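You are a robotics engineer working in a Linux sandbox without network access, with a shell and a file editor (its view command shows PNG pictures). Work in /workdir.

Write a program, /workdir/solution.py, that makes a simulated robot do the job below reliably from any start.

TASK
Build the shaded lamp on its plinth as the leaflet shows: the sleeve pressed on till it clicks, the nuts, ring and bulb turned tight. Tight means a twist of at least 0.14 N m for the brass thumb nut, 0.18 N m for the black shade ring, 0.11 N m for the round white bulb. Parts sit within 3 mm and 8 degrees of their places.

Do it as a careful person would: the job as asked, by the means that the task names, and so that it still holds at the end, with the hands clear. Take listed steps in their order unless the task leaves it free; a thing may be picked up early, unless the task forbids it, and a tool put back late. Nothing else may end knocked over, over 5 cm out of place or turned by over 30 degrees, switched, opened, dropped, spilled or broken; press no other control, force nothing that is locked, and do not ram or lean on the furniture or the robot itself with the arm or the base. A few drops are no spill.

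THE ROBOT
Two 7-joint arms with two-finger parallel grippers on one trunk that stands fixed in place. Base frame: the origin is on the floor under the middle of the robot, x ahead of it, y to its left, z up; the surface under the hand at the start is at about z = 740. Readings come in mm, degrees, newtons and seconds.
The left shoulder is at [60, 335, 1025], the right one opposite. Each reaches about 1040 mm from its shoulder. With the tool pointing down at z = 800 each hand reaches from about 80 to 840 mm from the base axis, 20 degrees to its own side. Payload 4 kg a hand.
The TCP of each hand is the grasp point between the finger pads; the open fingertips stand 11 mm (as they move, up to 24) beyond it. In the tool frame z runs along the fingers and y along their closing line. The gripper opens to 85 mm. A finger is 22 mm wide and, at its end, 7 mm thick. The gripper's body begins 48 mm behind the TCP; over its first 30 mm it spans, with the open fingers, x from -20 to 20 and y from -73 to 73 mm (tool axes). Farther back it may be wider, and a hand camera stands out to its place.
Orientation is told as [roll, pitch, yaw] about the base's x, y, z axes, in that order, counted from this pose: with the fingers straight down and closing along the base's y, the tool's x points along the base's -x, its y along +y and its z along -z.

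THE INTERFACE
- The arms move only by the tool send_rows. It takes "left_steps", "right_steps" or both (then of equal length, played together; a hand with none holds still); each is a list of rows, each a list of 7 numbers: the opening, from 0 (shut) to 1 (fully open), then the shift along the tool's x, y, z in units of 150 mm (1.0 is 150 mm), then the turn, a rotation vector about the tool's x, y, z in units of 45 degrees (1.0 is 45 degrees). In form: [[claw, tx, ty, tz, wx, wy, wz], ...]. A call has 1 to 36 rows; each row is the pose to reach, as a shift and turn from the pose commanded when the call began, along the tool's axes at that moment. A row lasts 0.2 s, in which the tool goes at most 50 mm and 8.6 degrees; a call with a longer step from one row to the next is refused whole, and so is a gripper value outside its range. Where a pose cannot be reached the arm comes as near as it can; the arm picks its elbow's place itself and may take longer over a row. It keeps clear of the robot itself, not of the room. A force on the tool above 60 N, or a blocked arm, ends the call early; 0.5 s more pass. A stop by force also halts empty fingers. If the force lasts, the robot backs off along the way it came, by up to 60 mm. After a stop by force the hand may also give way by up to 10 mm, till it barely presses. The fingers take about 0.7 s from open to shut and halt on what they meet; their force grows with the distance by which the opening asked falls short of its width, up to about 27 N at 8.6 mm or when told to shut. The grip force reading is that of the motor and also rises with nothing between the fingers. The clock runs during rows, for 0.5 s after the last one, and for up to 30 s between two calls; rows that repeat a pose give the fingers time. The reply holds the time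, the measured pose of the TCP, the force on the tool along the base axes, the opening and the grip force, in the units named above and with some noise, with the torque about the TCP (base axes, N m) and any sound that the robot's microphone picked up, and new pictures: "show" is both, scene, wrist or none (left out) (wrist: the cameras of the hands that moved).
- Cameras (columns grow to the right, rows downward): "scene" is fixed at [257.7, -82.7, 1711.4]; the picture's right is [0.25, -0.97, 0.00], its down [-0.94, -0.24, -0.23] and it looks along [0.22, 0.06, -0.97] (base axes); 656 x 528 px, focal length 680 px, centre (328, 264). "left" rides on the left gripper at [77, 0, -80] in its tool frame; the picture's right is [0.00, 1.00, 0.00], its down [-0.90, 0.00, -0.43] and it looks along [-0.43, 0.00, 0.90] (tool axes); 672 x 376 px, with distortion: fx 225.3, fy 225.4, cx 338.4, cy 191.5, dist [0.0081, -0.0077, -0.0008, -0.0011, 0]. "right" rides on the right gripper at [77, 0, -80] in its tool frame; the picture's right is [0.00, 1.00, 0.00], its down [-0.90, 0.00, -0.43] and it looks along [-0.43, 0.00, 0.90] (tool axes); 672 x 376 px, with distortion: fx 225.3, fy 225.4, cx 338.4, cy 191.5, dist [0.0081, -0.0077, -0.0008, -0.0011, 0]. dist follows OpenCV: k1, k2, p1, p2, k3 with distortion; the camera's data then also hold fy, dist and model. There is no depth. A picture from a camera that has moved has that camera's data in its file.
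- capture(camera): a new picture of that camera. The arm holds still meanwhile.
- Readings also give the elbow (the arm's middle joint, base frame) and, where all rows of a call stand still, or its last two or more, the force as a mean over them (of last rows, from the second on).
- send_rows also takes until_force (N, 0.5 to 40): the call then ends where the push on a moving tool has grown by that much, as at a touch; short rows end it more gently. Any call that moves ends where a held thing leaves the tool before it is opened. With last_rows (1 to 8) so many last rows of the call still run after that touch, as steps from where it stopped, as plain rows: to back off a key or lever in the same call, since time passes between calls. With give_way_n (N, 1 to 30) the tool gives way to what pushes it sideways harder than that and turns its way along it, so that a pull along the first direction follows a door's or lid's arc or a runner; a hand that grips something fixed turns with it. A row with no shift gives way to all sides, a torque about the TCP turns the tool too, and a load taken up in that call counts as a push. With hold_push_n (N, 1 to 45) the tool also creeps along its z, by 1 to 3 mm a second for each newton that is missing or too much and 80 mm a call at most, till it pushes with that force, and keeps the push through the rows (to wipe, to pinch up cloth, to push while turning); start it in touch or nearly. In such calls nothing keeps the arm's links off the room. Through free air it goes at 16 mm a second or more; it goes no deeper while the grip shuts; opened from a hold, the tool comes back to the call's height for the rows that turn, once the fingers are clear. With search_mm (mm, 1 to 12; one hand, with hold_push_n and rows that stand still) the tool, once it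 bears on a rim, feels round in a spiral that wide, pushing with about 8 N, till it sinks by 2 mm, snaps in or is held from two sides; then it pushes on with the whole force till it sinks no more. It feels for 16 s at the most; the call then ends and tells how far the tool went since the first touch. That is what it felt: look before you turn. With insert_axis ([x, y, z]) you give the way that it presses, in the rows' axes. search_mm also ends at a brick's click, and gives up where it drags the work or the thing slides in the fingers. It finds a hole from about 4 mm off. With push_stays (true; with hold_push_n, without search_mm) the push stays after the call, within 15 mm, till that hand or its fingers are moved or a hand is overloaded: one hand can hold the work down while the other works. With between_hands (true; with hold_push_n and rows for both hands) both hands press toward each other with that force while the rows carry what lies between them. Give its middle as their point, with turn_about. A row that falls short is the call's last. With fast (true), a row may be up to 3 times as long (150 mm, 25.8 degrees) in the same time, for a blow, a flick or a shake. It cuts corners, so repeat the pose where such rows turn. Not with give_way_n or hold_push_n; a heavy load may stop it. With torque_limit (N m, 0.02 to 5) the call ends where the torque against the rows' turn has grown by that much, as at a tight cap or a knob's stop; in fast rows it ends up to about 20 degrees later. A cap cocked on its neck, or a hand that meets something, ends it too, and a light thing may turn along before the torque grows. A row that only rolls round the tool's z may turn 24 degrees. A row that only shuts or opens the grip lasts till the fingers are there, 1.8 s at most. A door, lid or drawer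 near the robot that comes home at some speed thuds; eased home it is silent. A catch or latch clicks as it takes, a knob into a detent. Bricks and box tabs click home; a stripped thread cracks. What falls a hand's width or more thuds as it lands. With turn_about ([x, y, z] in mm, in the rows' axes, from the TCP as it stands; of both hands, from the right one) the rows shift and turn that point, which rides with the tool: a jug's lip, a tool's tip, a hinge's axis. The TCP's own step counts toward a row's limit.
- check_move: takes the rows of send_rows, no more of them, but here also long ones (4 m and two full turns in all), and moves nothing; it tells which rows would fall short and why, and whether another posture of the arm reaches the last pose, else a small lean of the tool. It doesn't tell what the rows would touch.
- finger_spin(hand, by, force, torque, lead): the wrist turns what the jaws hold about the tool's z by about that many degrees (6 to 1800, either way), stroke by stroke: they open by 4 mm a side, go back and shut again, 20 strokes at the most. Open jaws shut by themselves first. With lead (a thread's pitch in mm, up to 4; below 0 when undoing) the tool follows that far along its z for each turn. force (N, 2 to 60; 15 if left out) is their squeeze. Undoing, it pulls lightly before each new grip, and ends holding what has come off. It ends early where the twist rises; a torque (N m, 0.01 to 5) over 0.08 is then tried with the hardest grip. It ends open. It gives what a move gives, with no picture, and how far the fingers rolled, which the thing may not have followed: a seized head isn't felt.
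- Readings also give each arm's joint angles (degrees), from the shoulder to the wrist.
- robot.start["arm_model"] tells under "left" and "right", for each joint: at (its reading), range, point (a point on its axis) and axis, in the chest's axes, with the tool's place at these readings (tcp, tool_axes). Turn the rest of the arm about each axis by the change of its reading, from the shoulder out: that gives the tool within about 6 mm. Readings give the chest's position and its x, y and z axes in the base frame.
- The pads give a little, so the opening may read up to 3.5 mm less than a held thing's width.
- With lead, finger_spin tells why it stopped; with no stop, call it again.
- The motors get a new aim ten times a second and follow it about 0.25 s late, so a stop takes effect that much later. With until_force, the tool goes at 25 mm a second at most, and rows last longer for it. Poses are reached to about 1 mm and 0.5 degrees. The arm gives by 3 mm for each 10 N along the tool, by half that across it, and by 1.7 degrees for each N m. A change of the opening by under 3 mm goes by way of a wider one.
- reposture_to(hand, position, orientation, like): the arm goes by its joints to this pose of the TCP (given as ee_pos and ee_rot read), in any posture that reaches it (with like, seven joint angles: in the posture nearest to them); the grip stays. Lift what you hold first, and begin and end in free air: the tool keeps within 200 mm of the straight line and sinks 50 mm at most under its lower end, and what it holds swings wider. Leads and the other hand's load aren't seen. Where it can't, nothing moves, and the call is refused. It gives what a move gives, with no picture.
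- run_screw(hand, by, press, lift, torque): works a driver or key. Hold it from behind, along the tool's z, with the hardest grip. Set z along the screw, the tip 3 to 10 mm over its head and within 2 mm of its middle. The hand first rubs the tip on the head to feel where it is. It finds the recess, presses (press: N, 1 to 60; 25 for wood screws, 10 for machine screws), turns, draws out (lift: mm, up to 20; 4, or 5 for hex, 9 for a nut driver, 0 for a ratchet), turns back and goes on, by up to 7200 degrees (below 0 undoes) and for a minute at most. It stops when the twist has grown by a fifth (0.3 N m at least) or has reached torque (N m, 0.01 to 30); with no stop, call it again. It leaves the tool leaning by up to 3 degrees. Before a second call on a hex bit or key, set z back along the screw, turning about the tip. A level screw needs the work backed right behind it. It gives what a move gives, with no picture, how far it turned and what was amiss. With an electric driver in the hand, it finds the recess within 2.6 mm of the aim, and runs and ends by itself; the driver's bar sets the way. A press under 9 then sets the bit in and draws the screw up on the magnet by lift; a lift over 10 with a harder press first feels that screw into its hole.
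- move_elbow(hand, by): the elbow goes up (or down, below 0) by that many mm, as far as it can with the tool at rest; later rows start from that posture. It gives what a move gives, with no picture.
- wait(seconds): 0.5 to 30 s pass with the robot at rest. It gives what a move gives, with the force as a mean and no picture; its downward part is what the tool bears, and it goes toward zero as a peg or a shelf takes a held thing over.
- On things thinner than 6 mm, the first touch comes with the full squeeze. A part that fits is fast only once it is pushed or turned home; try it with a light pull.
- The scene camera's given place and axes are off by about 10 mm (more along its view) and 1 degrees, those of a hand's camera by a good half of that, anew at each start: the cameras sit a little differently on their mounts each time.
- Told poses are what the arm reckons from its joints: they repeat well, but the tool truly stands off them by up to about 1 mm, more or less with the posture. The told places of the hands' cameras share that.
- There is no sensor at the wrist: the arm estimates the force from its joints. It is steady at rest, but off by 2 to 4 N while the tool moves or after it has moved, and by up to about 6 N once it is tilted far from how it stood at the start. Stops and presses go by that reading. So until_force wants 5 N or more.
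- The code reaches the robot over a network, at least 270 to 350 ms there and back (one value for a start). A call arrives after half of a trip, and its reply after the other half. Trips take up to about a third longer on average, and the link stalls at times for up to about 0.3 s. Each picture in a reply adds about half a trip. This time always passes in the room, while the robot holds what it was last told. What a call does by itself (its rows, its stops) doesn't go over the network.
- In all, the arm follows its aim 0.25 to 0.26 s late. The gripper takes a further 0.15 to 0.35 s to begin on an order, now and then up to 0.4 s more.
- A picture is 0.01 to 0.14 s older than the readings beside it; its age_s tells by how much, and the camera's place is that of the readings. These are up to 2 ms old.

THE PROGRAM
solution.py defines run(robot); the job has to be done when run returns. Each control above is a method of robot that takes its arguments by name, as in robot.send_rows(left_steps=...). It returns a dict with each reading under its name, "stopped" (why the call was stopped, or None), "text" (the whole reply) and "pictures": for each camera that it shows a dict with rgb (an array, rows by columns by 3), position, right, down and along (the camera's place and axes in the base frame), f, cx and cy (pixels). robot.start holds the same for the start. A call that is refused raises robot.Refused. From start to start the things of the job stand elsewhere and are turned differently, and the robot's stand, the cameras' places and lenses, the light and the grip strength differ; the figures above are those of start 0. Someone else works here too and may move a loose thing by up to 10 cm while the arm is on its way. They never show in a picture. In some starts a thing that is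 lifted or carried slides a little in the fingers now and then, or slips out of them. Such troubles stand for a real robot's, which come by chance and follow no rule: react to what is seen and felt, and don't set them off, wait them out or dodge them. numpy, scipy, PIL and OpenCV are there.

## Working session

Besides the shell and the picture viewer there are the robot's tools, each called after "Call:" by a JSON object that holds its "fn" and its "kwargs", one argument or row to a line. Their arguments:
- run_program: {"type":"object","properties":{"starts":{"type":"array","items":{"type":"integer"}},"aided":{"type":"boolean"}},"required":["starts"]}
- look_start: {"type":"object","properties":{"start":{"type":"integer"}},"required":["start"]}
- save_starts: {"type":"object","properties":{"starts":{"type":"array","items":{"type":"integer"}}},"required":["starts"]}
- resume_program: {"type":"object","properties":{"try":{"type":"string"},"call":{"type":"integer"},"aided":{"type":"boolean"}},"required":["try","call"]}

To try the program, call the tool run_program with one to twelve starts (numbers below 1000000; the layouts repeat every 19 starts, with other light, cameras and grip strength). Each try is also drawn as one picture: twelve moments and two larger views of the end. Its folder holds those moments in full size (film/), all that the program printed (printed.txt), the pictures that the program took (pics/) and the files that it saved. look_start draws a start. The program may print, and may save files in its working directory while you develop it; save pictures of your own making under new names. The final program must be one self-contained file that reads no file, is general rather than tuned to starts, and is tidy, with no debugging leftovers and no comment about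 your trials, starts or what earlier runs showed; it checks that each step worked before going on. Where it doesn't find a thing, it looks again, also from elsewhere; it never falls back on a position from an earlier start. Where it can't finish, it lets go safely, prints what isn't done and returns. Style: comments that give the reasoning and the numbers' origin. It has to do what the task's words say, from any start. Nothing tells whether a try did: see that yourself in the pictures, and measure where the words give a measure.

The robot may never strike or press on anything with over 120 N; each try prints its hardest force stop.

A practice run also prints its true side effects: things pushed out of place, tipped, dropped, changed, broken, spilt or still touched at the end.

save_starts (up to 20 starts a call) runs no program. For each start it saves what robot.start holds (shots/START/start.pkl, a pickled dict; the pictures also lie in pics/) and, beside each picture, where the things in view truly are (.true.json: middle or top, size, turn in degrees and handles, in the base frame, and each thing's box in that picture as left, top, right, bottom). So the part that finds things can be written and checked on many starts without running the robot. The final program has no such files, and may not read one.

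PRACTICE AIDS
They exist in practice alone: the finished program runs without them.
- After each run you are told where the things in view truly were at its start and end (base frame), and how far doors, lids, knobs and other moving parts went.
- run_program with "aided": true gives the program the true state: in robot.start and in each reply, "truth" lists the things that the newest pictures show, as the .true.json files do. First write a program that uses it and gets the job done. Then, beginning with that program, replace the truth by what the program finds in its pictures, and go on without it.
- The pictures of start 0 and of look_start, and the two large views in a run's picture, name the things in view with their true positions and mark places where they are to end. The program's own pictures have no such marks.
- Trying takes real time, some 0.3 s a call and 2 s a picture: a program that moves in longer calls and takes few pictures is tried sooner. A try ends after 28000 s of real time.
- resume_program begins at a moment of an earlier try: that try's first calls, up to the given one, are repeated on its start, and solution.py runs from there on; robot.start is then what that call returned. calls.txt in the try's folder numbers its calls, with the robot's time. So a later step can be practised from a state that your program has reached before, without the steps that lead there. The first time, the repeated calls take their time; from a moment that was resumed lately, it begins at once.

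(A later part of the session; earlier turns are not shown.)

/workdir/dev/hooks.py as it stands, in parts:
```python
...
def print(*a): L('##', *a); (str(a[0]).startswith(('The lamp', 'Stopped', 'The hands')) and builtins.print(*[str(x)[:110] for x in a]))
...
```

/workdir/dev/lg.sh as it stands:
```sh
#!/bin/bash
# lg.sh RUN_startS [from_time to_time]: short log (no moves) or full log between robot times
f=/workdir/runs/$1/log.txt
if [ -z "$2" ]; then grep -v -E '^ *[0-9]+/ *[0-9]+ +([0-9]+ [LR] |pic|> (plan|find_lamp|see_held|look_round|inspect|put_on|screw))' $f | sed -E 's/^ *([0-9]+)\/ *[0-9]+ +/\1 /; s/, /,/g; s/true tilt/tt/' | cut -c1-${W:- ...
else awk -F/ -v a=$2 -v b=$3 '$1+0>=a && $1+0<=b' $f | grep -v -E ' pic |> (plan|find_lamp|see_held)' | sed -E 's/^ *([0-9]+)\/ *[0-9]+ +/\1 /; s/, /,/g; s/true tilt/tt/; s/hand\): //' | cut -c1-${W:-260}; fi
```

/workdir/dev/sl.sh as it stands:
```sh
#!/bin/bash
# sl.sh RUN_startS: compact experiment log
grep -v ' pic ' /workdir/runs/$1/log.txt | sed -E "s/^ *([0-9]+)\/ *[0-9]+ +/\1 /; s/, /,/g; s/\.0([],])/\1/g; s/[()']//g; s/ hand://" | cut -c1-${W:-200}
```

```bash
cd /workdir; cat dev/src/d_find.py; ls runs/033_start164/ | head -30
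```

```text
# ---------------------------------------------------------------- the bench

def sheet_of_points(xs, ys, z):
    x, y = np.meshgrid(xs, ys, indexing='ij')
    return np.dstack([x, y, np.zeros(x.shape) + z])


def colour_map(views, name, points):
    """The share of the pictures that show that colour at each point; 0 where none sees it."""
    total, weights = 0, 1e-3
    for view in views:
        uv, depth = view.project(points)
        weight = view.sees(uv, depth) * (250 / np.maximum(depth, 200)) ** 2
        total, weights = total + weight * lookup(view.colour(name), uv) / 255, weights + weight
    return np.float32(total / weights)


def mat_colour(views):
    """The mat is the one large green thing: about a tenth of a picture from above the bench."""
    pixels = np.vstack([cv2.resize(v.rgb, None, fx=0.25, fy=0.25, interpolation=cv2.INTER_AREA).reshape(-1, 3)
                        for v in views]).astype(np.float32)
    green = np.log(pixels + 30) @ [-0.5, 1, -0.5]
    return np.median(pixels[green > np.percentile(green, 93)], 0)


def find_board(views, table):
    """The board's pose to a few mm: a green oblong with the brown plinth behind its middle.
    Its x points to the back. Returns None if there is no such thing."""
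    cell = 4
    points = sheet_of_points(np.arange(-100, 1200, cell), np.arange(-750, 750, cell), table + BOARD.height)
    mat, wood = colour_map(views, 'mat', points), colour_map(views, 'wood', points)
    patch, best = sheet_of_points(*[np.arange(-80, 81) * cell] * 2, 0), (0.6, None)
    for yaw in np.arange(-75, 76, 1.5):
        u, v, _ = np.moveaxis(patch @ turn(UP, yaw), 2, 0)
        beyond = np.maximum(abs(u) - 121, abs(v) - 264)
        plinth = (abs(u - PLINTH_BACK) < 50) & (abs(v) < 70)
        inner, border, margin = (beyond < 0) & ~plinth, (beyond > -20) & (beyond < 0), (beyond > 0) & (beyond < 20)
        green = 0.5 * inner / inner.sum() + 0.5 * border / border.sum() - margin / margin.sum()
        score = cv2.filter2D(mat, -1, np.float32(green)) + cv2.filter2D(wood, -1, np.float32(0.5 * plinth / plinth.sum()))
        top = np.unravel_index(score.argmax(), score.shape)
        if score[top] > best[0]:
            best = score[top], Pose([*points[top][:2], table], turn(UP, yaw))
    return best[1]


class Bench:
    """The board with what is fixed on and round it, as maps of heights in the board's frame."""

    CELL, CORNER, CELLS = 1.5, np.array([-330.0, -600.0]), (540, 800)

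    def __init__(self, board, spots):
        """spots are points seen in the room; those on the leaflet tell where its foot stands."""
        self.board = board
        u, v = np.indices(self.CELLS) * self.CELL + self.CORNER[:, None, None]
        self.ground = np.float32(BOARD.height * ((abs(u) < 125) & (abs(v) < 268)))
        self.ground[(abs(u - PLINTH_BACK) < 62) & (abs(v) < 34)] = 23       # the plinth's four blocks
        self.ground[(abs(u - PLINTH_BACK) < 24) & (abs(v) < 83)] = 23
        block = (abs(u - BULB_BLOCK[0]) < 24) & (abs(v - BULB_BLOCK[1]) < 24)
        self.ground[block & (np.hypot(u - BULB_BLOCK[0], v - BULB_BLOCK[1]) > 17)] = 35

        lean = math.tan(math.radians(36))       # of the leaflets, which are 265 mm high
        x, y, z = board.inverse()(spots).T
        on = (x > 130) & (x - lean * z > 110) & (x - lean * z < 260) & (abs(y) < 200) & (z > 20) & (z < 260)
        foot = np.array([140.0, 0.0])           # if it is not made out: close behind the board
        if on.sum() > 30:
            foot = least_squares(lambda f: (x - lean * z - f[0] - f[1] * y)[on], [np.median((x - lean * z)[on]), 0],
                                 loss='cauchy', f_scale=3).x
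        self.foot = foot
        self.elsewhere = (u > foot[0] + foot[1] * v + 8) | (v < -305)       # drawings, and another kit
        neighbour = v < -287
        self.barred = np.float32(np.maximum.reduce([
            self.ground, np.clip((u + 4 - np.where(neighbour, 112, foot[0] + foot[1] * v)) / lean, 0, 270),
            35 * block, 13 * (neighbour & (u > -127)), 48 * ((v < -305) & (u > -127))]))    # the next board and its things

    def cell(self, points):
        local = (points - self.board.p) @ self.board.R
        index = np.rint((local[..., :2] - self.CORNER) / self.CELL).astype(int)
        return index[..., 0].clip(0, self.CELLS[0] - 1), index[..., 1].clip(0, self.CELLS[1] - 1)

    def relief(self, things, margin, wary=True):
        """A function that tells how far points are above the bench with these things on it.
        All is taken as wider (or narrower) by the margin, and, if wary, as high as it may be."""
        tops = np.zeros(self.CELLS, np.float32)
        for thing in things:
            points = thing.pose(thing.shape.skin)
            np.maximum.at(tops, self.cell(points), points[:, 2] - self.board.p[2])
        heights = cv2.morphologyEx(tops, cv2.MORPH_CLOSE, np.ones((5, 5), np.uint8))
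        disc = cv2.getStructuringElement(cv2.MORPH_ELLIPSE, [2 * round(abs(margin) / self.CELL) + 1] * 2)
        heights = (cv2.dilate if margin > 0 else cv2.erode)(np.maximum(heights, self.barred if wary else self.ground), disc)
        return lambda points: points[..., 2] - self.board.p[2] - heights[self.cell(points)]

    def support(self, things):
        """A function that tells how far sets of points would fall till they rest. A map of heights
        has no overhangs, so up to 30 % of them may pass a thing by, as under the sleeve's flange."""
        firm, loose = (self.relief(some, -1.5, False) for some in ([t for t in things if t.shape in (PLINTH, HOLDER)], things))
        return lambda points: np.minimum(firm(points).min(-1), np.percentile(loose(points), 30, axis=-1))


# ---------------------------------------------------------------- finding a part

def likeness(part, middles, axes, views):
    """For many poses at once (the shape's middles and axes): how well its outline lies on
    edges, and by how much its colour stands out. Returns a score of both, and how much of that
    colour shows on it and beside it."""
    shape, sums = part.shape, np.zeros((4, len(middles)))
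    for view in views:
        uv, depth = view.project(middles)
        near = np.flatnonzero(view.sees(uv, depth) & (depth < 400))
        if not len(near):
            continue
        R, sight = axes[near], unit(view.pose.p - middles[near])
        z = R[:, :, 2]
        if shape.round:
            y = unit(np.cross(z, sight))
            R = np.stack([np.cross(y, z), y, z], 2)
        rows, dots = shape.sketch(np.degrees(np.arccos((z * sight).sum(1))))
        back, origins = np.float32(R.swapaxes(1, 2)), np.float32(middles[near] - z * shape.middle[2])[:, None]
        uv, seen, normal = view.across(rows[..., :3] @ back + origins, rows[..., 3:6] @ back)
        shown = lookup(view.colour(part.colour), view.project(dots @ back + origins)[0]) / 255
        weight = seen.mean(1) ** 2 * (250 / np.maximum(depth[near], 200)) ** 2
        edge = (view.rough_edges(uv, normal) * seen).sum(1) / (seen.sum(1) + 1)
        sums[:, near] += weight * np.array([np.ones(len(near)), edge, shown[:, :24].mean(1), shown[:, 24:].mean(1)])
    edge, inside, beside = sums[1:] / (sums[0] + 0.3)
    return edge + 0.5 * inside - 0.6 * beside, inside, beside


def candidates(part, views, bench, others, places, was):
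    """The likeliest poses of a part that lies somewhere among the places (a sheet of points).
    Poses are sown where its colour shows, let down onto the bench, and bred: the best of each
    patch and of each way up go on, with ever smaller random changes."""
    shape, rng, fall = part.shape, np.random.default_rng(0), bench.support(others)
    places = places - fall(places[..., None, :])[..., None] * UP
    chance = np.maximum(*[colour_map(views, part.colour, places + height * UP)
                          for height in (0.72 * shape.height, min(shape.radius, shape.height / 2))])
    chance = cv2.blur(chance, [int(shape.radius / 2) | 1] * 2)
    lookalikes = [(o.pose(o.shape.middle), min(o.shape.radius, 22) + 6) for o in others if o.colour == part.colour and not o.home]
    lookalikes.append((bench.board(BULB_BLOCK), 0 if shape is BULB else 30))

    def taken(points):
        return bench.elsewhere[bench.cell(points)] | np.any(
            [np.linalg.norm((points - at)[..., :2], axis=-1) < radius for at, radius in lookalikes], 0)

    count = 2400 if part.colour == 'white' else 1200    # the table is white too
    where = places.reshape(-1, 3)[evenly((chance ** 2 * ~taken(places)).ravel() + 1e-9, count)]
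    where[:, 2] = 0     # x, y and the height of the gap under it
    tilts = rng.choice([0, 0, 0, 0, 20, 45, 70, 90, 105, 180] if shape.round and shape is not SHADE else [0, 0, 0, 12, 25, 35], count)
    axes = Rotation.from_euler('zyz', np.c_[rng.uniform(0, 360, count), tilts, rng.uniform(0, 360, count)], degrees=True)
    if was:
        where[::8] = was(shape.middle) * [1, 1, 0] + rng.normal(size=(count // 8, 3)) * [3, 3, 0]
        axes[::16] = Rotation.from_matrix([was.R] * (count // 16))
    rims = np.float32(shape.rims[evenly(np.ones(len(shape.rims)), 80)] - shape.middle)
    kept = np.zeros((0, 16))    # score, where, middle, axes
    for size, keep in zip(np.geomspace(1, 0.12, 12), (90, 70, 50, 40, 30, 24, 18, 14, 12, 10, 8, 8)):
        R = axes.as_matrix()
        middles = where * [1, 1, 0]
        middles[:, 2] = where[:, 2] - fall(middles[:, None] + rims @ R.swapaxes(1, 2))
        score = likeness(part, middles, R, views)[0] - 0.004 * where[:, 2] - taken(middles)
        kept = np.vstack([kept, np.c_[score, where, middles, R.reshape(-1, 9)]])
        kept = kept[np.argsort(-kept[:, 0])]
        ways = kept[:, 9::3] if shape.round else kept[:, 7::3]
        chosen, left = [], np.ones(len(kept), bool)
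        while left.any() and len(chosen) < keep:
            chosen.append(left.argmax())
            apart = np.linalg.norm(kept[:, 4:7] - kept[chosen[-1], 4:7], axis=1)
            left &= (apart > 0.6 * shape.radius) | (ways @ ways[chosen[-1]] < 0.8)
        kept = kept[chosen]
        children = kept[np.arange(max(6 * len(kept), 250)) % len(kept)]
        noise = rng.normal(size=(len(children), 6)) * size * rng.choice([0.3, 1], (len(children), 1))
        where = children[:, 1:4] + noise[:, :3] * [*[2 + 0.15 * shape.radius] * 2, 2]
        where[:, 2] = np.maximum(where[:, 2], 0)
        axes = (Rotation.from_rotvec(noise[:, 3:] * ([25, 25, 25] if shape.radius < 30 else [8, 8, 20]), degrees=True)
                * Rotation.from_matrix(children[:, 7:].reshape(-1, 3, 3)))
    return [Pose(row[4:7] - row[9::3] * shape.middle[2], row[7:].reshape(3, 3)) for row in kept]


def locate(part, views, bench, others, places, was=None):
    """The part's pose if it shows among the places or where it was, else None."""
    shape, fall, found = part.shape, bench.support(others), []
    poses = candidates(part, views, bench, others, places, was)
    for pose in poses[:3]:      # most things stand square, and the small ones look alike from both ends
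        for axis in (UP, -UP, -pose.axis) if shape in (NUT, INSERT) else [UP]:
            R = swing(pose.axis, axis) @ pose.R
            other = Pose(pose(shape.middle) - R @ shape.middle, R)
            poses.append(other.shifted(-fall(other(shape.rims)) * UP))
    for pose in poses:
        middle = pose(shape.middle)
        if any(np.linalg.norm(middle - o.pose(o.shape.middle)) < 0.75 * min(o.shape.radius, 20) + 4 for o in others):
            continue    # that is the other thing
        near = sorted((v for v in views if v.sees(*v.project(middle))), key=lambda v: np.linalg.norm(v.pose.p - middle))[:6]
        covers = [o for o in others if o.shape is not PLINTH]
        pose, share, amount = fit(shape, pose, near, (3, 3, 1), reach=3, covers=covers)
        score, inside, beside = np.ravel(likeness(part, pose(shape.middle)[None], pose.R[None], views))
        # Either way up, a nut or the insert looks much alike. The true way rests on what is
        # under it (tried a little to each side, for the board's edge) and explains more lines.
        gap = min(abs(fall(pose(shape.rims) + [x, y, 0])) for x in (-2, 0, 2) for y in (-2, 0, 2))
        merit = share + 0.25 * score + 0.15 * inside - 0.45 * beside - 0.03 * min(gap, 5)
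        if len(near) > 1 and inside > 0.3 and merit > 0.54:
            found.append((merit + 0.1 * math.log(amount / len(near)) - 0.0002 * pose.tilt, pose, near, covers))
    if not found:
        return None
    _, pose, near, covers = max(found, key=lambda f: f[0])
    pose = fit(shape, pose, near, (3, 3, 2), reach=3, covers=covers)[0]
    axis = -pose.axis if shape is RING and pose.tilt > 90 else pose.axis
    plumb = UP * np.sign(axis[2])
    flat = np.ptp(bench.relief(others, 1.5, False)(pose(shape.rims) * [1, 1, 0])) < 1
    if angle(axis, plumb) < (25 if flat or shape is BULB else 5):       # it can only be standing square
        R = bench.board.R * [plumb[2], 1, plumb[2]] if shape.round else swing(axis, plumb) @ pose.R
        pose = Pose(pose(shape.middle) - R @ shape.middle, R)
        return fit(shape, pose, near, (2, 2, 2), (0.01, 0.01, 0.01 if shape.round else 2), 2, covers)[0]
    if shape.round:     # choose its y level, so that a hand can close along it
        level = unit(np.cross(UP, axis) + 0.03 * bench.board.R[:, 1])
        R = np.c_[np.cross(level, axis), level, axis]
        return Pose(pose(shape.middle) - axis * shape.middle[2], Rotation.from_matrix(R).as_matrix())
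    return pose
calls.txt
film
film.png
find_178.pkl
find_185.pkl
find_194.pkl
find_73.pkl
log.txt
pics
printed.txt
solution.py
state_161.pkl
state_333.pkl
state_34.pkl
state_425.pkl
state_518.pkl
state_64.pkl
```

```bash
cd /workdir; grep -n 'mount bulb' runs/033_start170/log.txt; t=$(grep 'mount bulb' runs/033_start170/log.txt | head -1 | cut -d/ -f1); W=230 dev/lg.sh 033_start170 $((t+25)) $((t+165))
```

```text
595: 870/1453 === mount bulb at call 429
671: 954/1554 === mount bulb at call 480
749:1046/1676 === mount bulb at call 531
825:1136/1795 === mount bulb at call 582
896 444 L 9  [485.6,-108.4,911.2] [-0.1,-0.2,73.8] F [0.2,0.0,0.6] Tz -0.01 w 44.9 19.6 j [74,53]  
899 446 L 6  [474.9,-90.1,911.3] [-0.1,-0.2,73.8] F [0.2,-0.2,1.3] Tz -0.09 w 44.9 19.7 j [71,53]  
899 < see_held moved [0.1,-0.1,0.7] 0.0deg shares [0.56,0.57,0.35,0.51] [474.8,-90.7,884.5] tilt 0 | err [-0.2,-0.7,0.5] tt 0
899 < find_lamp sleeve moved [-0.4,-0.4,0.0] 0.00deg share 0.41 n 248 [475.1,-91.3,807.9] tilt 0 | err [-0.9,-1.3,-0.1] tt 0
901 448 L 1  [475.1,-90.6,897.9] [-0.2,-0.2,73.8] F [-0.8,-0.3,0.7] Tz -0.01 w 44.9 19.7 j [69,52]  
904 449 L 11 f6 [475.3,-90.2,876.6] [-0.2,-0.2,73.8] F [-0.5,-0.3,1.4] Tz -0.08 w 44.9 19.9 j [66,52]  
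905 450 L 1  [475.3,-90.6,876.6] [0.0,0.1,73.7] F [0.1,0.9,0.2] Tz -0.05 w 52.0 0.1 j [66,52]  
907 451 L 3  [474.6,-90.3,911.9] [0.0,0.2,73.7] F [0.1,0.6,-0.5] Tz -0.04 w 52.0 0.1 j [71,53]  
907 > inspect bulb
908 452 L 1  [474.8,-90.3,911.6] [0.0,0.2,73.7] F [-0.3,0.0,0.1] Tz -0.02 w 60.0 0.0 j [71,53]  
910 453 L 4  [412.6,-74.3,931.8] [-0.1,0.2,75.2] F [0.1,-0.6,0.9] Tz 0.04 w 60.0 0.1 j [67,47]  
912 455 L 4  [537.6,-108.0,931.7] [0.3,0.2,75.1] F [-1.2,-0.6,1.3] Tz 0.05 w 60.0 0.0 j [84,57]  
914 457 L 2  [475.3,-90.8,931.9] [-0.2,0.2,75.1] F [1.0,0.8,3.0] Tz 0.13 w 60.0 0.0 j [74,52]  
914 < find_lamp sleeve moved [-0.1,0.1,0.0] 0.00deg share 0.38 n 236 [475.0,-91.1,807.9] tilt 0 | err [0.0,-1.1,-0.1] tt 0
914 < inspect left 9.6 shares [0.28,0.56,0.63] [475.0,-91.1,847.4] tilt 0 | err [0.0,-1.1,0.4] tt 0
914 > screw bulb
916 459 L 1  [475.1,-91.3,932.4] [-0.2,-0.3,75.1] F [1.3,-0.1,1.6] Tz 0.09 w 52.0 0.1 j [74,52]  
917 460 L 1  [475.3,-91.6,924.1] [-0.2,-0.3,75.1] F [0.7,-0.2,2.4] Tz 0.04 w 52.0 0.2 j [73,52]  
922 461 L 17 f9 [475.1,-91.5,873.9] [-0.2,-0.3,75.1] F [1.3,-0.7,3.1] Tz 0.02 w 52.0 0.1 j [66,51]  
922 > find_axis bulb
926 463 L 15  [475.3,-91.4,873.8] [0.0,0.1,-105.0] F [-0.2,0.7,1.2] Tz 0.03 w 52.0 0.0 j [68,-106]  
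926 < find_axis [476.12 -90.38] was [475.0,-91.1,808.2] z 808.4 share 0.45 [476.1,-90.4,847.6] tilt 0 | err [1.1,-0.4,0.6] tt 0
928 465 L 3  [475.2,-91.5,874.1] [0.1,-0.1,-73.1] F [0.9,0.3,0.3] Tz 0.11 w 52.0 0.0 j [70,-134]  
929 466 L 1  [476.1,-90.7,873.9] [0.1,0.0,-73.2] F [0.1,-0.5,0.3] Tz 0.06 w 52.0 0.0 j [70,-134]  
930 467 L 1  [476.3,-90.7,874.2] [0.1,0.0,-73.2] F [0.4,0.2,0.5] Tz 0.05 w 44.9 4.2 j [70,-134]  
936 468 L 25  [476.6,-90.5,874.0] [0.1,-0.1,-13.4] F [-0.9,0.4,0.8] Tz -0.09 w 44.9 4.4 j [70,130]  ['heard: pop']
938 469 L 1  [476.5,-90.5,874.0] [0.0,-0.1,-13.2] F [-0.3,0.3,0.2] Tz -0.09 w 51.7 0.0 j [70,129]  
938 470 L 1  [476.5,-90.5,874.0] [0.0,-0.1,-13.2] F [-0.6,0.2,0.3] Tz -0.07 w 51.7 0.0 j [70,129]  
940 471 L 2  [475.7,-90.5,914.1] [0.0,-0.1,-13.3] F [-0.6,0.0,-0.7] Tz -0.01 w 52.0 0.1 j [75,131]  
940 < screw tight False left 6.0
940 > inspect bulb
941 472 L 1  [475.7,-90.4,913.8] [0.0,-0.1,-13.3] F [0.2,0.1,-0.7] Tz -0.04 w 59.7 0.0 j [75,131]  
944 473 L 6  [458.5,-28.3,932.4] [0.1,-0.2,15.1] F [0.2,0.0,0.5] Tz -0.1 w 59.7 0.0 j [70,107]  
946 475 L 4  [491.8,-153.5,931.0] [0.4,-0.1,14.9] F [0.1,1.2,1.5] Tz 0.02 w 60.0 0.1 j [86,107]  
948 477 L 2  [474.3,-91.1,931.5] [-0.1,0.2,14.8] F [-0.5,-0.3,0.0] Tz -0.07 w 59.7 0.0 j [76,106]  
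948 < find_lamp sleeve moved [-0.2,0.4,-0.0] 0.00deg share 0.47 n 226 [474.8,-90.7,807.9] tilt 0 | err [-1.2,-0.7,-1.1] tt 0
948 < inspect left 9.7 shares [0.22,0.56,0.62] [474.8,-90.7,847.6] tilt 0 | err [-1.2,-0.7,0.6] tt 0
948 ## The bulb is not on yet: the sleeve's catch let go.
948 > recover
948 > straighten
950 479 L 3  [474.5,-91.2,1000.4] [0.0,0.3,14.8] F [-0.2,0.5,0.9] Tz -0.06 w 60.0 0.0 j [87,108]  
954 480 L reposture_to  [399.5,260.2,1060.8] [0.1,7.9,24.8] F [0.9,-0.7,1.6] Tz 0.0 w 60.0 0.0 j [84,140]  
954 === mount bulb at call 480
954 > click_home
954 > inspect bulb
957 481 L 10  [443.8,-35.1,931.8] [-0.1,0.0,30.2] F [-0.7,2.0,-0.1] Tz -0.06 w 60.0 0.0 j [68,91]  
957 off [1.5,-0.7,-0.3]
960 483 L 4  [508.3,-146.2,932.3] [0.1,0.0,30.1] F [-0.8,2.2,1.3] Tz 0.09 w 60.0 0.1 j [87,94]  
962 485 L 2  [475.9,-91.1,932.4] [-0.1,0.0,30.2] F [-0.2,0.4,1.2] Tz -0.09 w 60.0 0.1 j [76,91]  
962 < find_lamp sleeve moved [0.1,-0.2,0.0] 0.00deg share 0.45 n 214 [474.9,-90.9,807.9] tilt 0 | err [-1.1,-0.9,-1.1] tt 0
962 < inspect left 9.9 shares [0.22,0.59,0.64] [474.9,-90.9,847.7] tilt 0 | err [-1.1,-0.9,0.7] tt 0
964 487 L 1  [476.0,-91.1,932.3] [-0.1,0.0,30.2] F [-0.4,0.4,1.6] Tz -0.09 w 52.9 0.1 j [76,91]  
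966 488 L 1  [475.8,-91.3,925.0] [-0.1,0.0,30.2] F [-0.5,0.3,1.9] Tz -0.05 w 52.9 0.1 j [75,91]  
970 489 L 17 f9 [475.7,-91.4,874.4] [-0.1,0.0,30.2] F [0.4,0.4,2.4] Tz -0.02 w 52.9 0.1 j [68,90]  
970 > find_axis bulb
974 491 L 15  [475.6,-91.3,874.7] [0.0,-0.2,-149.7] F [0.7,1.0,1.2] Tz -0.03 w 52.9 0.0 j [66,-68]  
974 < find_axis [475.94 -90.33] was [474.9,-90.9,808.5] z 808.2 share 0.39 [475.9,-90.4,847.4] tilt 0 | err [-0.1,-0.4,0.4] tt 0
976 493 L 1  [476.4,-90.4,875.2] [0.0,-0.2,-149.8] F [-0.1,0.8,0.4] Tz -0.02 w 52.9 0.1 j [66,-68]  
978 494 L 1  [476.3,-90.5,875.4] [0.0,-0.2,-149.8] F [0.2,1.3,0.1] Tz 0.05 w 44.9 19.7 j [66,-68]  
981 495 L 4  [476.0,-89.8,886.0] [0.0,-0.3,-149.8] F [-1.0,0.2,-0.4] Tz -0.13 w 44.9 19.7 j [68,-68]  
983 496 L 7 f12 [476.8,-90.1,875.1] [0.0,-0.2,-149.8] F [-0.2,0.4,4.8] Tz -0.05 w 44.9 20.0 j [66,-68]  
983 off [0.9,0.2,1.4]
985 497 L 1  [476.8,-90.2,875.3] [0.0,-0.2,-149.8] F [-0.3,0.9,1.9] Tz -0.05 w 47.9 0.1 j [66,-68]  
985 off [0.9,0.1,1.6]
988 498 L 11 f10 [475.9,-90.7,841.7] [0.0,-0.2,-149.8] F [-1.3,0.4,4.5] Tz 0.02 w 47.9 0.0 j [62,-67]  
992 499 L 10 f18 [476.5,-91.3,840.1] [-0.2,0.0,-149.8] F [-2.5,1.9,17.6] Tz 0.0 w 49.1 4.4 j [62,-68]  ['heard: snap']
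992 off [0.6,-1.0,9.1]
993 500 L 1  [475.1,-89.9,841.2] [-0.3,-0.2,-149.8] F [0.3,0.0,1.0] Tz -0.07 w 47.3 0.1 j [62,-68] row 1 (left the held thing left the tool; cmd is now the measured one 
995 501 L 1  [475.1,-89.8,841.1] [-0.2,-0.2,-149.8] F [0.4,0.4,1.4] Tz -0.05 w 52.0 0.0 j [62,-68]  
996 502 L 2  [474.8,-89.7,881.6] [-0.2,-0.1,-149.8] F [-1.0,-0.8,-0.1] Tz -0.11 w 52.0 0.1 j [67,-68]  
996 > inspect bulb
998 503 L 1  [474.9,-89.8,881.4] [-0.2,-0.2,-149.8] F [-0.8,-0.2,0.5] Tz -0.1 w 60.0 0.1 j [68,-68]  
1000 504 L 6  [442.3,-34.8,932.1] [0.0,-0.2,-149.8] F [0.2,-0.7,-0.5] Tz -0.11 w 60.0 0.0 j [67,-66]  
1002 506 L 4  [507.0,-147.2,932.0] [-0.3,-0.1,-150.3] F [-0.5,0.7,1.1] Tz 0.11 w 60.0 0.1 j [86,-72]  
1004 508 L 2  [474.8,-91.5,932.0] [0.0,-0.1,-150.2] F [-0.7,-0.7,-0.2] Tz 0.0 w 60.0 0.1 j [74,-69]  
1004 < find_lamp sleeve moved [0.9,0.1,0.0] 0.00deg share 0.37 n 280 [475.8,-90.8,807.9] tilt 0 | err [-0.2,-0.8,-0.1] tt 0
1004 < inspect left 9.0 shares [0.44,0.66,0.66] [475.8,-90.8,846.8] tilt 0 | err [-0.2,-0.8,0.8] tt 0
1004 > screw bulb
1006 510 L 1  [474.7,-91.5,931.9] [-0.1,-0.1,-150.2] F [-0.1,-1.0,-0.2] Tz -0.06 w 52.0 0.0 j [74,-69]  
1007 511 L 1  [475.8,-90.6,922.6] [-0.1,-0.1,-149.8] F [-1.3,0.1,2.2] Tz 0.02 w 52.0 0.1 j [73,-69]  
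1012 512 L 17 f9 [476.1,-90.5,872.0] [0.0,-0.1,-149.8] F [1.0,-0.7,3.5] Tz 0.07 w 52.0 0.0 j [66,-68]  
1012 > find_axis bulb
1014 513 L 8  [475.9,-90.4,872.4] [-0.3,-0.2,116.4] F [0.5,-1.0,1.4] Tz -0.07 w 52.0 0.0 j [66,13]  
1019 515 L 15  [475.7,-90.7,872.0] [0.3,-0.1,-63.0] F [-0.2,-0.6,1.4] Tz 0.11 w 52.0 0.1 j [69,-145]  
1019 < find_axis [476.27 -90.42] was [475.8,-90.8,807.6] z 807.2 share 0.43 [476.3,-90.4,846.4] tilt 0 | err [0.3,-0.4,0.4] tt 0
1020 517 L 1  [476.6,-90.0,872.2] [0.3,-0.1,-63.3] F [-1.1,-0.1,1.2] Tz 0.16 w 52.0 0.1 j [69,-144]  
1022 518 L 1  [476.3,-90.1,872.4] [-0.2,-0.1,-63.3] F [-2.4,2.7,1.9] Tz 0.05 w 44.9 5.0 j [69,-144]  
1028 519 L 25  [476.8,-90.4,872.1] [0.0,-0.2,-3.6] F [0.3,-2.1,0.7] Tz 0.06 w 44.9 3.8 j [70,118]  ['heard: pop']
1029 520 L 1  [476.8,-90.4,872.1] [0.0,-0.2,-3.5] F [0.1,-1.5,0.9] Tz 0.04 w 52.0 0.1 j [70,118]  
1030 521 L 1  [476.8,-90.4,872.1] [0.0,-0.2,-3.5] F [0.4,-1.5,0.2] Tz 0.01 w 52.0 0.0 j [70,118]  
1031 522 L 2  [476.7,-90.3,912.3] [0.0,-0.2,-3.5] F [0.0,-0.5,-0.9] Tz 0.03 w 52.0 0.1 j [75,120]  
1031 < screw tight False left 4.5
1031 > inspect bulb
1033 523 L 1  [476.6,-90.7,912.6] [0.0,-0.3,-3.5] F [-0.6,0.3,0.2] Tz 0.03 w 59.7 0.1 j [75,120]  
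1035 524 L 5  [492.9,-154.0,931.9] [0.1,0.1,14.9] F [-1.1,2.1,0.5] Tz -0.04 w 60.0 0.1 j [87,105]  
```

```bash
cd /workdir; ls w/e*.py; W=220 dev/sl.sh 027_start114 2>/dev/null | grep -v ' J ' | head -60; ls runs | tail -80 | tr '\n' ' '
```

```text
w/e1.py
w/e10.py
w/e11.py
w/e2.py
w/e3.py
w/e4.py
w/e5.py
w/e6.py
w/e7.py
w/e8.py
w/e9.py
w/ecommon.py
w/ed1.py
w/ed2.py
w/ed3.py
w/ed4.py
w/ed5.py
w/ed6.py
w/ed7.py
w/ed8.py
w/ed9.py
787 1 R 3  [575.6,-40.2,940.4] [0,0.1,-74.9] F [0,-0.2,-0.2] Tz -0.19 w 52.8 0.1 j []  
788 2 R 1  [575.5,-39.4,940.7] [0.4,0,-70.3] F [0.7,-0.2,1.1] Tz -0.14 w 52.8 0.0 j []  
788 T elbow [379.9,-284.1,1293.9] [9.5,50.9,-47.8,61.2,35.7,80.9,59.1]
795 3 R 30  [574.9,-39.9,940.3] [0.2,-0.1,-100.3] F [0.5,-1,2.5] Tz -0.1 w 52.8 0.1 j []  
795 T 30 1  j3 -47.8 dj [1.9,-1.5,5.4,-0.1,-4.2,-1.1,-27.6] dp [-0.6,-0.5,-0.4] tilt 0.33
798 4 R 15  [575.2,-40,940.4] [0.1,0,-130.2] F [0.1,0.1,2.4] Tz 0.01 w 52.8 0.0 j []  
798 T 30 2  j3 -42.4 dj [2.6,-1.7,7.1,-0.1,-5.6,-1.4,-26.7] dp [0.3,-0.1,0.1] tilt 0.12
801 5 R 8  [575.1,-39.6,940.8] [0.2,0.3,-160.1] F [0.2,-0.7,2.7] Tz -0.19 w 52.8 0.1 j []  
801 T 30 4  j3 -35.3 dj [2.2,-1.4,5.5,0.4,-4,-1.4,-27.7] dp [-0.1,0.4,0.4] tilt 0.27
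803 6 R 4  [575.1,-39.9,940.1] [0,0.2,169.6] F [0.6,-0.6,1.5] Tz -0.09 w 52.8 0.0 j []  
803 T 30 8  j3 -29.8 dj [3,-1.2,7.5,0.3,-5.7,-1.1,-26.9] dp [0,-0.3,-0.7] tilt 0.16
804 7 R 3  [575,-40.1,940.6] [-0.2,0.3,133.5] F [0.6,-0.6,1.4] Tz -0.15 w 52.8 0.1 j []  
804 T 36 12  j3 -22.3 dj [4,-1.3,9,0.2,-6.5,-0.9,-32.1] dp [-0.1,-0.2,0.5] tilt 0.16
811 8 R 30  [575.6,-40.3,940.5] [0.1,0.3,163.8] F [0,-1.8,2] Tz -0.17 w 52.8 0.0 j []  
811 T -30 1  j3 -13.3 dj [-3.7,1.2,-8.2,-0.3,6,0.9,26.8] dp [0.6,-0.2,-0.1] tilt 0.14
815 9 R 15  [575.6,-40.1,940.2] [0.2,0.3,-166.4] F [1,-0.5,1.1] Tz -0.19 w 52.8 0.1 j []  
815 T -30 2  j3 -21.5 dj [-2.5,0.9,-6,0,4.5,0.6,27] dp [0,0.2,-0.3] tilt 0.1
817 10 R 8  [575.5,-39.5,940.5] [0.2,0.4,-136.4] F [0,-0.5,0.4] Tz -0.08 w 52.8 0.0 j []  
817 T -30 4  j3 -27.5 dj [-2.5,1.2,-6.1,0,4.5,0.9,27.3] dp [-0.1,0.6,0.3] tilt 0.27
819 11 R 4  [576,-39.5,940.1] [0.3,0.3,-106.2] F [0.7,-0.2,2.2] Tz 0.07 w 52.8 0.1 j []  
819 T -30 8  j3 -33.6 dj [-2.9,1.9,-7.6,-0.2,5.8,1.6,26.9] dp [0.5,0,-0.4] tilt 0.09
820 12 R 3  [575.2,-39.7,940.3] [0.4,-0.1,-70.1] F [2.1,0.9,0.7] Tz -0.01 w 52.8 0.1 j []  
820 T -36 12  j3 -41.2 dj [-2.2,1.7,-6.6,0.1,5.3,1.7,33.1] dp [-0.8,-0.2,0.2] tilt 0.17
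823 13 R 8  [575.6,-39.3,940.8] [0.2,0.1,-100.5] F [2.2,-1.6,0.3] Tz -0.16 w 52.8 0.1 j []  
823 T 30 4 {torque_limit: 1} j3 -47.8 dj [1.9,-1.4,5.4,-0.3,-4.4,-1.1,-27.9] dp [0.4,0.4,0.5] tilt 0.2
825 14 R 8  [575,-39.3,940.3] [0.2,-0.2,-70.2] F [0.5,1,0.8] Tz -0.2 w 52.8 0.1 j []  
825 T -30 4 {torque_limit: 1} j3 -42.4 dj [-1.7,1.7,-5.5,-0.1,4.5,1.6,27.8] dp [-0.6,0,-0.5] tilt 0.19
828 15 R 8  [575.8,-39.5,940.4] [0.1,0.3,-100.3] F [-0.2,1.3,1.6] Tz -0.07 w 52.8 0.1 j []  
828 T 30 4 {give_way_n: 20} j3 -47.9 dj [2.1,-1.9,6.8,0,-5.7,-1.9,-26.9] dp [0.8,-0.2,0.1] tilt 0.41
830 16 R 8  [575.5,-40.2,940.3] [0.1,-0.1,-70.3] F [0.5,-0.4,1.2] Tz -0.05 w 52.8 0.1 j []  
830 T -30 4 {give_way_n: 20} j3 -41.1 dj [-1.8,1.5,-5.5,-0.1,4.6,1.6,27.5] dp [-0.3,-0.7,-0.1] tilt 0.34
832 17 R move_elbow  [575.5,-40.2,940] [0.1,-0.1,-70.4] F [0.1,-0.1,2.1] Tz -0.19 w 52.8 0.1 j []  
832 T elbow [424.8,-316,1235] [3.8,60.9,-74.1,60.6,57.4,91.7,48.9]
836 18 R 15  [575.8,-39.9,940.1] [0.1,-0.1,-100.3] F [1.2,0.6,2.6] Tz -0.21 w 52.8 0.0 j []  
836 T 30 2  j3 -74.1 dj [0.8,-2,4.9,-0.2,-4.1,-2.2,-28.2] dp [0.3,0.3,0.1] tilt 0.07
838 19 R 8  [575.2,-39.7,940.4] [0.2,-0.1,-130.2] F [-0.1,-2.3,2.2] Tz -0.18 w 52.8 0.0 j []  
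838 T 30 4  j3 -69.2 dj [0.9,-2.1,5,0.1,-4.1,-2.1,-28.1] dp [-0.6,0.2,0.3] tilt 0.09
840 20 R 4  [575.4,-39.6,940.1] [-0.1,0.1,-160.5] F [1.1,0.2,1.4] Tz -0.11 w 52.8 0.1 j []  
840 T 30 8  j3 -64.2 dj [0.8,-1.9,4.8,0.2,-4.2,-2.3,-28.3] dp [0.2,0.1,-0.3] tilt 0.33
841 21 R 3  [575,-39.7,940] [-0.2,0.1,163.5] F [-0.8,0.3,0.3] Tz -0.11 w 52.8 0.1 j []  
841 T 36 12  j3 -59.4 dj [1.7,-2.4,6.6,0.3,-5.4,-2.4,-33.4] dp [-0.4,-0.1,-0.1] tilt 0.1
845 22 R 15  [575.3,-40.2,940.3] [-0.1,0.2,-166.2] F [0.2,0.9,2.3] Tz -0.21 w 52.8 0.0 j []  
845 T -30 2  j3 -52.8 dj [-1.6,2,-5.7,0,4.7,1.9,28] dp [0.3,-0.5,0.3] tilt 0.03
848 23 R 8  [575.1,-39.8,940.2] [0,0.2,-136.1] F [2.6,1.9,1.5] Tz -0.19 w 52.8 0.1 j []  
848 T -30 4  j3 -58.5 dj [-1.1,2.1,-5.5,-0.2,4.4,2.3,27.9] dp [-0.2,0.4,-0.1] tilt 0.03
849 24 R 4  [575.3,-40.2,940.7] [0.1,0.2,-106.2] F [0.8,-0.6,2.1] Tz -0.01 w 52.8 0.1 j []  
849 T -30 8  j3 -64.0 dj [-1,2.1,-5.1,-0.1,4.3,2.2,28.1] dp [0.2,-0.4,0.5] tilt 0.03
851 25 R 3  [575.1,-39.9,940.1] [0.2,0,-70.2] F [0.6,1,3.1] Tz -0.23 w 52.8 0.1 j []  
851 T -36 12  j3 -69.1 dj [-0.6,2.4,-5.6,0.1,4.8,2.7,33.9] dp [-0.2,0.3,-0.6] tilt 0.1
852 26 R move_elbow  [575,-39.7,939.9] [0.2,-0.1,-70.2] F [1.4,1.2,3.3] Tz -0.06 w 52.8 0.1 j []  
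852 T elbow [454,-319.9,1171] [3.2,70.5,-94.6,60.8,75,103.1,43.3]
856 27 R 15  [575.3,-39.7,940.4] [0.3,0.1,-100.4] F [-0.2,0.8,1.6] Tz -0.07 w 52.8 0.1 j []  
856 T 30 2  j3 -94.6 dj [-0.3,-3.2,6.5,0,-5.6,-4,-28.8] dp [0.3,0,0.5] tilt 0.12
859 28 R 8  [574.9,-39.6,940.3] [0.2,0.1,-130.3] F [0,0,1] Tz -0.11 w 52.8 0.0 j []  
859 T 30 4  j3 -88.1 dj [0.3,-1.8,3.9,-0.2,-3.3,-2,-28.9] dp [-0.4,0.1,-0.1] tilt 0.14
860 29 R 4  [575.2,-40.1,940.4] [0.2,0.1,-160.7] F [-0.5,0.8,1.3] Tz 0.05 w 52.8 0.1 j []  
860 T 30 8  j3 -84.2 dj [0.2,-1.8,4,-0.1,-3.5,-2.1,-29] dp [0.3,-0.5,0.1] tilt 0.12
862 30 R 3  [575.5,-40.2,940.2] [-0.1,0.1,163.6] F [1.9,1.3,0.2] Tz -0.02 w 52.8 0.0 j []  
862 T 36 12  j3 -80.2 dj [1.2,-5.4,12.2,0.1,-10.4,-6.2,-31.5] dp [0.3,-0.1,-0.2] tilt 0.23
866 31 R 15  [575,-40.3,940.5] [0,0.1,-166.4] F [1.7,-0.3,2.4] Tz -0.16 w 52.8 0.0 j []  
008_start14 009_start14 009_start33 009_start52 009_start71 009_start90 010_start90 011_start33 012_start33 013_start33 014_start114 014_start116 014_start125 015_start114 015_start116 015_start125 016_start117 016_start118 016_start119 016_start120 016_start121 016_start122 016_start123 016_start124 017_start115 017_start126 017_start127 017_start128 017_start129 017_start130 017_start131 017_start132 018_start114 018_start115 018_start120 018_start128 019_start114 020_start114 021_start114 022_start114 023_start114 024_start114 025_start114 026_start114 027_start114 028_start114 029_start114 030_start114 031_start114 031_start116 031_start117 031_start118 031_start121 031_start122 031_start124 031_start126 031_start128 031_start130 032_start137 032_start138 032_start140 032_start141 032_start143 032_start144 032_start145 032_start146 032_start147 032_start150 033_start153 033_start156 033_start157 033_start159 033_start161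 033_start163 033_start164 033_start165 033_start166 033_start167 033_start169 033_start170 
```

```bash
cd /workdir; cat > w/pops.py <<'E'
import re,glob,sys
for f in sorted(glob.glob(f'runs/{sys.argv[1]}_start*/log.txt')):
    on=False; out=[]
    for l in open(f):
        if '> screw '+sys.argv[2] in l: on=True; out.append('|'); prev=None
        if '< screw' in l or '! screw' in l: on=False
        m=re.match(r' *\d+/ *\d+ +(\d+) ([LR]) (\d+) +(f\d+)? *\[(.*?)\] \[(.*?)\] F \[(.*?)\] Tz (\S+) w (\S+) (\S+)',l)
        if on and m:
            n=int(m[3]); w=float(m[9]); g=float(m[10]); pop='pop' in l
            if g>0.45 or pop: out.append(('%s%.1f'%('c' if n==1 else 's%d:'%n if n!=25 else 'S',g))+('*POP*' if pop else ''))
    print(f.split('/')[1][-3:],' '.join(out))
E
python w/pops.py 033 bulb; python w/pops.py 031 bulb; echo; python w/pops.py 033 'shade ring'
```

```text
153 
156 | c2.6 S2.6*POP* | c1.5 S1.5 c2.6 S2.7 c3.1 s12:3.6 c6.8 s4:6.6 s2:6.2 c2.0 s9:2.4 c9.0 s4:8.4 s2:8.5
157 
159 | c0.9 S0.8*POP* | c1.8*POP* S0.6
161 | c1.4 S1.8*POP* | c2.7 S2.3 c3.1 S3.0 c1.5 s9:1.4 c8.7 s4:8.7 s2:8.5 c33.2 c3.0 s9:4.0 c10.3 s4:11.0 s2:10.2
163 | c3.4*POP* S3.4 | c2.3*POP* S1.8 | c2.7 S2.8 c1.4 S1.6 c3.2 s20:2.4 c7.3 s4:6.3 s2:6.6 c2.3 s9:2.5 c10.9 s4:10.1 s2:10.5
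164 
165 | c3.1 S3.2 c1.6 S1.2 c2.7 S2.4*POP* | c3.6 s6:2.3 c6.8 s4:6.3 s2:6.6 c1.8 s9:1.8*POP* | c5.5 s4:5.1 s2:5.2
166 | c1.8 S2.6*POP* | c2.5 S2.1 c3.5 S2.9 c1.5 s5:1.8 c7.7 s4:7.4 s2:7.9 c2.2 s9:33.2 c9.8 s4:10.0 s2:9.4
167 | c2.5 S2.2 c2.3 S2.7 c3.1 S3.3 c0.9 s5:1.7 c0.2*POP* | c8.6 s4:8.5 s2:9.0
169 | c3.6 S2.5 c2.5 S2.6 c2.0 S3.0 c3.0 s5:2.6 c0.8 c11.8 s4:12.2 s2:11.9
170 | c4.2 S4.4*POP* | c5.0 S3.8*POP* | c2.8 S3.0*POP* | c7.8 S3.8*POP*
114 | c2.9 S3.0 c2.8 S2.7 c3.2 S2.5 c2.3 s5:2.8 c1.0 c10.2 s4:10.5 s2:10.9
116 | c1.7 S2.1*POP* | c1.1 S1.5 c2.7 S2.9 c3.1 s14:3.3 c8.1 s4:8.4 s2:8.2 c2.2 s9:4.5 c8.5 s4:8.6 s2:8.7
117 | c2.2 S1.9 c3.3 S2.7 c3.8 S3.5 c33.5 c3.5 s5:3.7*POP* | c6.8 s4:6.3 s2:6.7 c6.5 s4:7.4 s2:6.9 c10.1 s4:10.5 s2:10.3 c1.9 c11.6 s4:11.9 s2:12.0
118 
121 
122 
124 
126 
128 
130 | c3.5 S3.1 c1.2 S1.5 c2.8 S2.6 c1.1 s5:36.4 c0.7 c5.6 s4:9.5 s2:9.7

153 | S0.6 c6.1 S5.3 c3.2 S0.8 s12:1.3 c7.6 s23:8.1 s2:9.9
156 | c2.5 S2.5 c5.1 S4.8 c4.2 S7.5 c4.4 s12:3.2 c7.7 s23:5.4 s2:7.7 c7.9 s23:10.4 s2:10.9
157 
159 | S1.4 c3.9 S1.6 c0.9 S1.0 s12:1.8 c11.3 s23:11.0 s2:12.3 c1.2 c15.9*POP* s23:16.0 s2:15.6 | c0.9 c15.5 s23:15.5 s2:15.1 c15.5 s23:13.9 s2:7.4 c4.0 s23:4.4 s2:11.4
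161 | c1.9 S1.1 c5.1 S4.8 c7.4 S7.4 c6.1 s12:6.2 c1.1 c11.5 s23:12.3 s2:12.0 c12.3 s23:8.0 s2:10.3
163 | c5.0 S4.5 S1.9 c1.5 S3.1 c4.1 s12:4.1 c7.5 s23:8.0 s2:7.0 c8.5 s23:12.1 s2:11.9
164 
165 | c2.5 S1.7 c5.7 S5.0 c3.8 S1.8 c0.5 s12:1.4 c5.5 s23:5.2 s2:5.0 c8.3 s23:9.5 s2:10.6 c9.5 s23:9.1 s2:8.7 c4.0 s23:5.6 s2:7.1
166 | c5.2 S5.1 c11.2 S4.4 c3.8 S4.0 c3.0 s12:2.9 c9.6 s23:6.5 s2:6.5 c6.5 s23:7.8 s2:9.4
167 | c2.1 S2.5 c7.1 S7.1 c7.6 S7.4 c6.7 s12:6.9 c1.4 c11.9 s23:12.1 s2:11.6 c11.0 s23:11.0 s2:10.3 c1.4 c11.8 s23:8.4 s2:9.7 c12.5 s23:12.3 s2:13.7
169 | c6.6 S6.9 c5.0 S7.3 c4.7 S5.0 c4.8 s12:4.6 c2.9 c13.5 s23:12.9 s2:13.1
170 | c7.9 S7.8 c5.5 S3.2 c2.5 S1.7 c1.8 s12:1.8 c9.4 s23:9.3 s2:9.8
```

```bash
cd /workdir; grep -n -E '^ *(45[89]|46[0-9]|47[0-9])\b' runs/033_start170/calls.txt | cut -c1-150; ls runs/033_start170/pics | tail -60 | tr '\n' ' '; cat dev/lib.py; cat w/e10.py
```

```text
458:458 914.2 s capture
459:459 916.1 s send_rows
460:460 917.2 s send_rows
461:461 921.5 s send_rows
462:462 921.9 s capture
463:463 925.9 s send_rows
464:464 926.3 s capture
465:465 928.0 s send_rows
466:466 929.1 s send_rows
467:467 930.4 s send_rows
468:468 936.2 s send_rows
469:469 937.5 s send_rows
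470:470 938.5 s send_rows
471:471 939.9 s send_rows
472:472 941.4 s send_rows
473:473 943.5 s send_rows
474:474 943.8 s capture
475:475 945.6 s send_rows
476:476 946.0 s capture
477:477 947.5 s send_rows
478:478 947.9 s capture
479:479 950.0 s send_rows
684_left.json 684_left.png 686_left.json 686_left.png 689_left.json 689_left.png 691_left.json 691_left.png 693_left.json 693_left.png 695_left.json 695_left.png 698_left.json 698_left.png 700_left.json 700_left.png 702_left.json 702_left.png 706_right.json 706_right.png 708_right.json 708_right.png 710_right.json 710_right.png 712_right.json 712_right.png 714_right.json 714_right.png 716_right.json 716_right.png 718_right.json 718_right.png 721_left.json 721_left.png 723_left.json 723_left.png 725_left.json 725_left.png 727_left.json 727_left.png 729_left.json 729_left.png 731_left.json 731_left.png 733_left.json 733_left.png 737_right.json 737_right.png 739_right.json 739_right.png 741_right.json 741_right.png 743_right.json 743_right.png 745_right.json 745_right.png 747_right.json 747_right.png 749_right.json 749_right.png import sys,json,glob,os,pickle,time
exec(''.join(open(f).read() for f in sorted(glob.glob('/workdir/dev/src/*.py'))))
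def loadpic(f):
    d=json.load(open(f.replace('.png','.json'))); d['rgb']=cv2.imread(f)[:,:,::-1].copy(); return d
CAM=Pose([77,0,-80],np.array([[0,1,0],[-0.9024,0,-0.4309],[-0.4309,0,0.9024]]).T)
def mkview(f,mount=np.zeros(6),w=85):
    v=View(loadpic(f),mount); v.file=f; v.tool=v.told@CAM.inverse(); v.w=w
    return v
def getviews(run,side,cal=slice(1,8)):
    V=[mkview(f) for f in sorted(glob.glob(f'/workdir/runs/{run}/pics/*_{side}.png'))]
    cf=f'/workdir/w/cal_{run}_{side}.npy'
    if os.path.exists(cf): m=np.load(cf)
    else:
        m=calibrate(V[cal])[0]; np.save(cf,m)
    for v in V: v.remount(m); blockhand(v)
    return V,m
def draw(v,items,c,half,out=300,gamma=0.8):
    uv,d=v.project(np.array(c,float)); s=out/(2*half*225/d)
    M=np.array([[-s,0,out/2+s*uv[0]],[0,-s,out/2+s*uv[1]]])
    im=cv2.warpAffine(np.ascontiguousarray((255*(v.rgb/255.)**gamma).astype(np.uint8)[:,:,::-1]),M,(out,out),flags=cv2.INTER_CUBIC)
    for shape,pose in items:
        rows=shape.outline(pose.inverse()(v.pose.p)); p,d=v.project(pose(rows[:,:3])); ok=v.sees(p,d)
        for q,o in zip(p@M[:,:2].T+M[:,2],ok): cv2.circle(im,(int(q[0]*16),int(q[1]*16)),14,(255,0,255) if o else (255,128,0),-1,cv2.LINE_AA,4)
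    return im
def sheet(ims,n,f='/workdir/w/a.png'):
    ims=list(ims)+[np.zeros_like(ims[0])]*(-len(ims)%n)
    cv2.imwrite(f,np.vstack([np.hstack(ims[i:i+n]) for i in range(0,len(ims),n)]))
SH={'thumb nut':NUT,'contact insert':INSERT,'sleeve':SLEEVE,'shade ring':RING,'white bulb':BULB,'porcelain':HOLDER,'enamel':SHADE}
def truth(st):
    T={}
    for f in glob.glob(f'/workdir/shots/{st%19}/pics/*.true.json'):
        j=json.load(open(f))
        for x in j if isinstance(j,list) else j['things']: T[(x['name'],tuple(x['centre']))]=x
    T=list(T.values())
    b=[t for t in T if t['name']=='shaded lamp work board'][0]
    B=Pose([*b['centre'][:2],752],turn(UP,b['yaw']+90))
    return T,B

def blockhand(v,w=85):
    for slab in hand_slabs(w)[:5]: v.block(v.tool(slab.reshape(-1,3)))
def views(run,lo,hi,w=40):
    s=pickle.load(open(sorted(glob.glob(f'/workdir/runs/{run}/state_*.pkl'))[0],'rb')); out=[]
    for f in sorted(glob.glob(f'/workdir/runs/{run}/pics/*.png')):
        n,side=os.path.basename(f)[:-4].split('_')
        if side!='scene' and lo<=int(n)<=hi:
            m,mat=s['arms'][side=='right'][:2]; v=mkview(f,m); v.mat=mat; blockhand(v,w); out.append(v)
    return out
def loadstate(run,n=None):
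    fs=sorted(glob.glob(f'/workdir/runs/{run}/state_*.pkl'),key=lambda f:int(f.split('_')[-1][:-4]))
    s=pickle.load(open(fs[0] if n is None else f'/workdir/runs/{run}/state_{n}.pkl','rb')); P=lambda p:None if p is None else Pose(*p); b=P(s['board'])
    j=Job.__new__(Job); j.parts=kit(); j.plinth=Part('plinth',PLINTH,'wood',(0,0,0),0,None,home=True); j.arm=type('A',(),{'held':None})
    y=np.linspace(-100,100,40); j.bench=Bench(b,b(np.c_[s['foot'][0]+s['foot'][1]*y+50*math.tan(math.radians(36)),y,0*y+50]))
    for t,(p,*r) in zip([j.plinth]+j.parts,s['things']): t.pose=P(p); t.placed,t.home,t.left,t.tight=r
    return j
def rate(part,pose,V,j):
    shape=part.shape; others=j.things(part); middle=pose(shape.middle)
    near=sorted((v for v in V if v.sees(*v.project(middle))),key=lambda v:np.linalg.norm(v.pose.p-middle))[:6]
    pose,share,amount=fit(shape,pose,near,(3,3,1),reach=3,covers=[o for o in others if o.shape is not PLINTH])
    sc,col,_=likeness(part,pose(shape.middle)[None],pose.R[None],V); gap=j.bench.support(others)(pose(shape.rims))
    return f'{pose(shape.middle).round(1)} tilt {pose.tilt:.0f} score {sc[0]:.2f} col {col[0]:.2f} share {share:.2f} amount {amount/max(len(near),1):.0f} n {len(near)} gap {gap:.1f}'
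def at(part,c,axis): R=swing(UP,unit(np.array(axis,float))); return Pose(np.array(c)-R@part.shape.middle,R)
def loadfind(f):
    d=pickle.load(open(f,'rb')); s=d['state']; P=lambda p:None if p is None else Pose(*p); b=P(s['board'])
    j=Job.__new__(Job); j.parts=kit(); j.plinth=Part('plinth',PLINTH,'wood',(0,0,0),0,None,home=True); j.arm=type('A',(),{'held':None})
    y=np.linspace(-100,100,40); j.bench=Bench(b,b(np.c_[s['foot'][0]+s['foot'][1]*y+50*math.tan(math.radians(36)),y,0*y+50]))
    for t,(p,*r) in zip([j.plinth]+j.parts,s['things']): t.pose=P(p); t.placed,t.home,t.left,t.tight=r
    V=[]
    for x in d['views']:
        v=View.__new__(View); v.__dict__.update(x); v.rgb=cv2.imdecode(x['rgb'],1); v.pose=Pose(*x['pose']); v.maps={}; V.append(v)
    return j,j.parts[d['part']],V,d['truth']
KEY={'plinth': 'lamp plinth', 'holder': 'porcelain', 'thumb nut': 'thumb nut', 'insert': 'contact insert', 'sleeve': 'sleeve', 'shade': 'enamel', 'shade ring': 'shade ring', 'bulb': 'white bulb'}
def err(part,pose,T):
    T=[t for t in T if KEY[part.name] in t['name']]
    if pose is None or not T: return None
    c=pose(part.shape.height/2*UP); t=min(T,key=lambda t:np.linalg.norm(c-t['centre']))
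    return np.linalg.norm(c-t['centre']),pose.tilt,t['tilt']
def _run(robot):
    job, link, arm, bulb = begin405(robot); _JF[0] = 6; bulb.pose.p[2] = 808.5
    for k in range(5): safe(stroke, job, arm, bulb, 240, 43.1)
    bulb.pose.p[2] = 799.5
    for rep in range(3):
        safe(firm, job, arm, bulb, (42.2, 41.7, 41.0)[rep], [4, 4, 4, 8, 8, 16])
        safe(firm, job, arm, bulb, 40.5, [-10, -20, -30])
        safe(stroke, job, arm, bulb, 120, 43.1); bulb.pose.p[2] = 799.5
```

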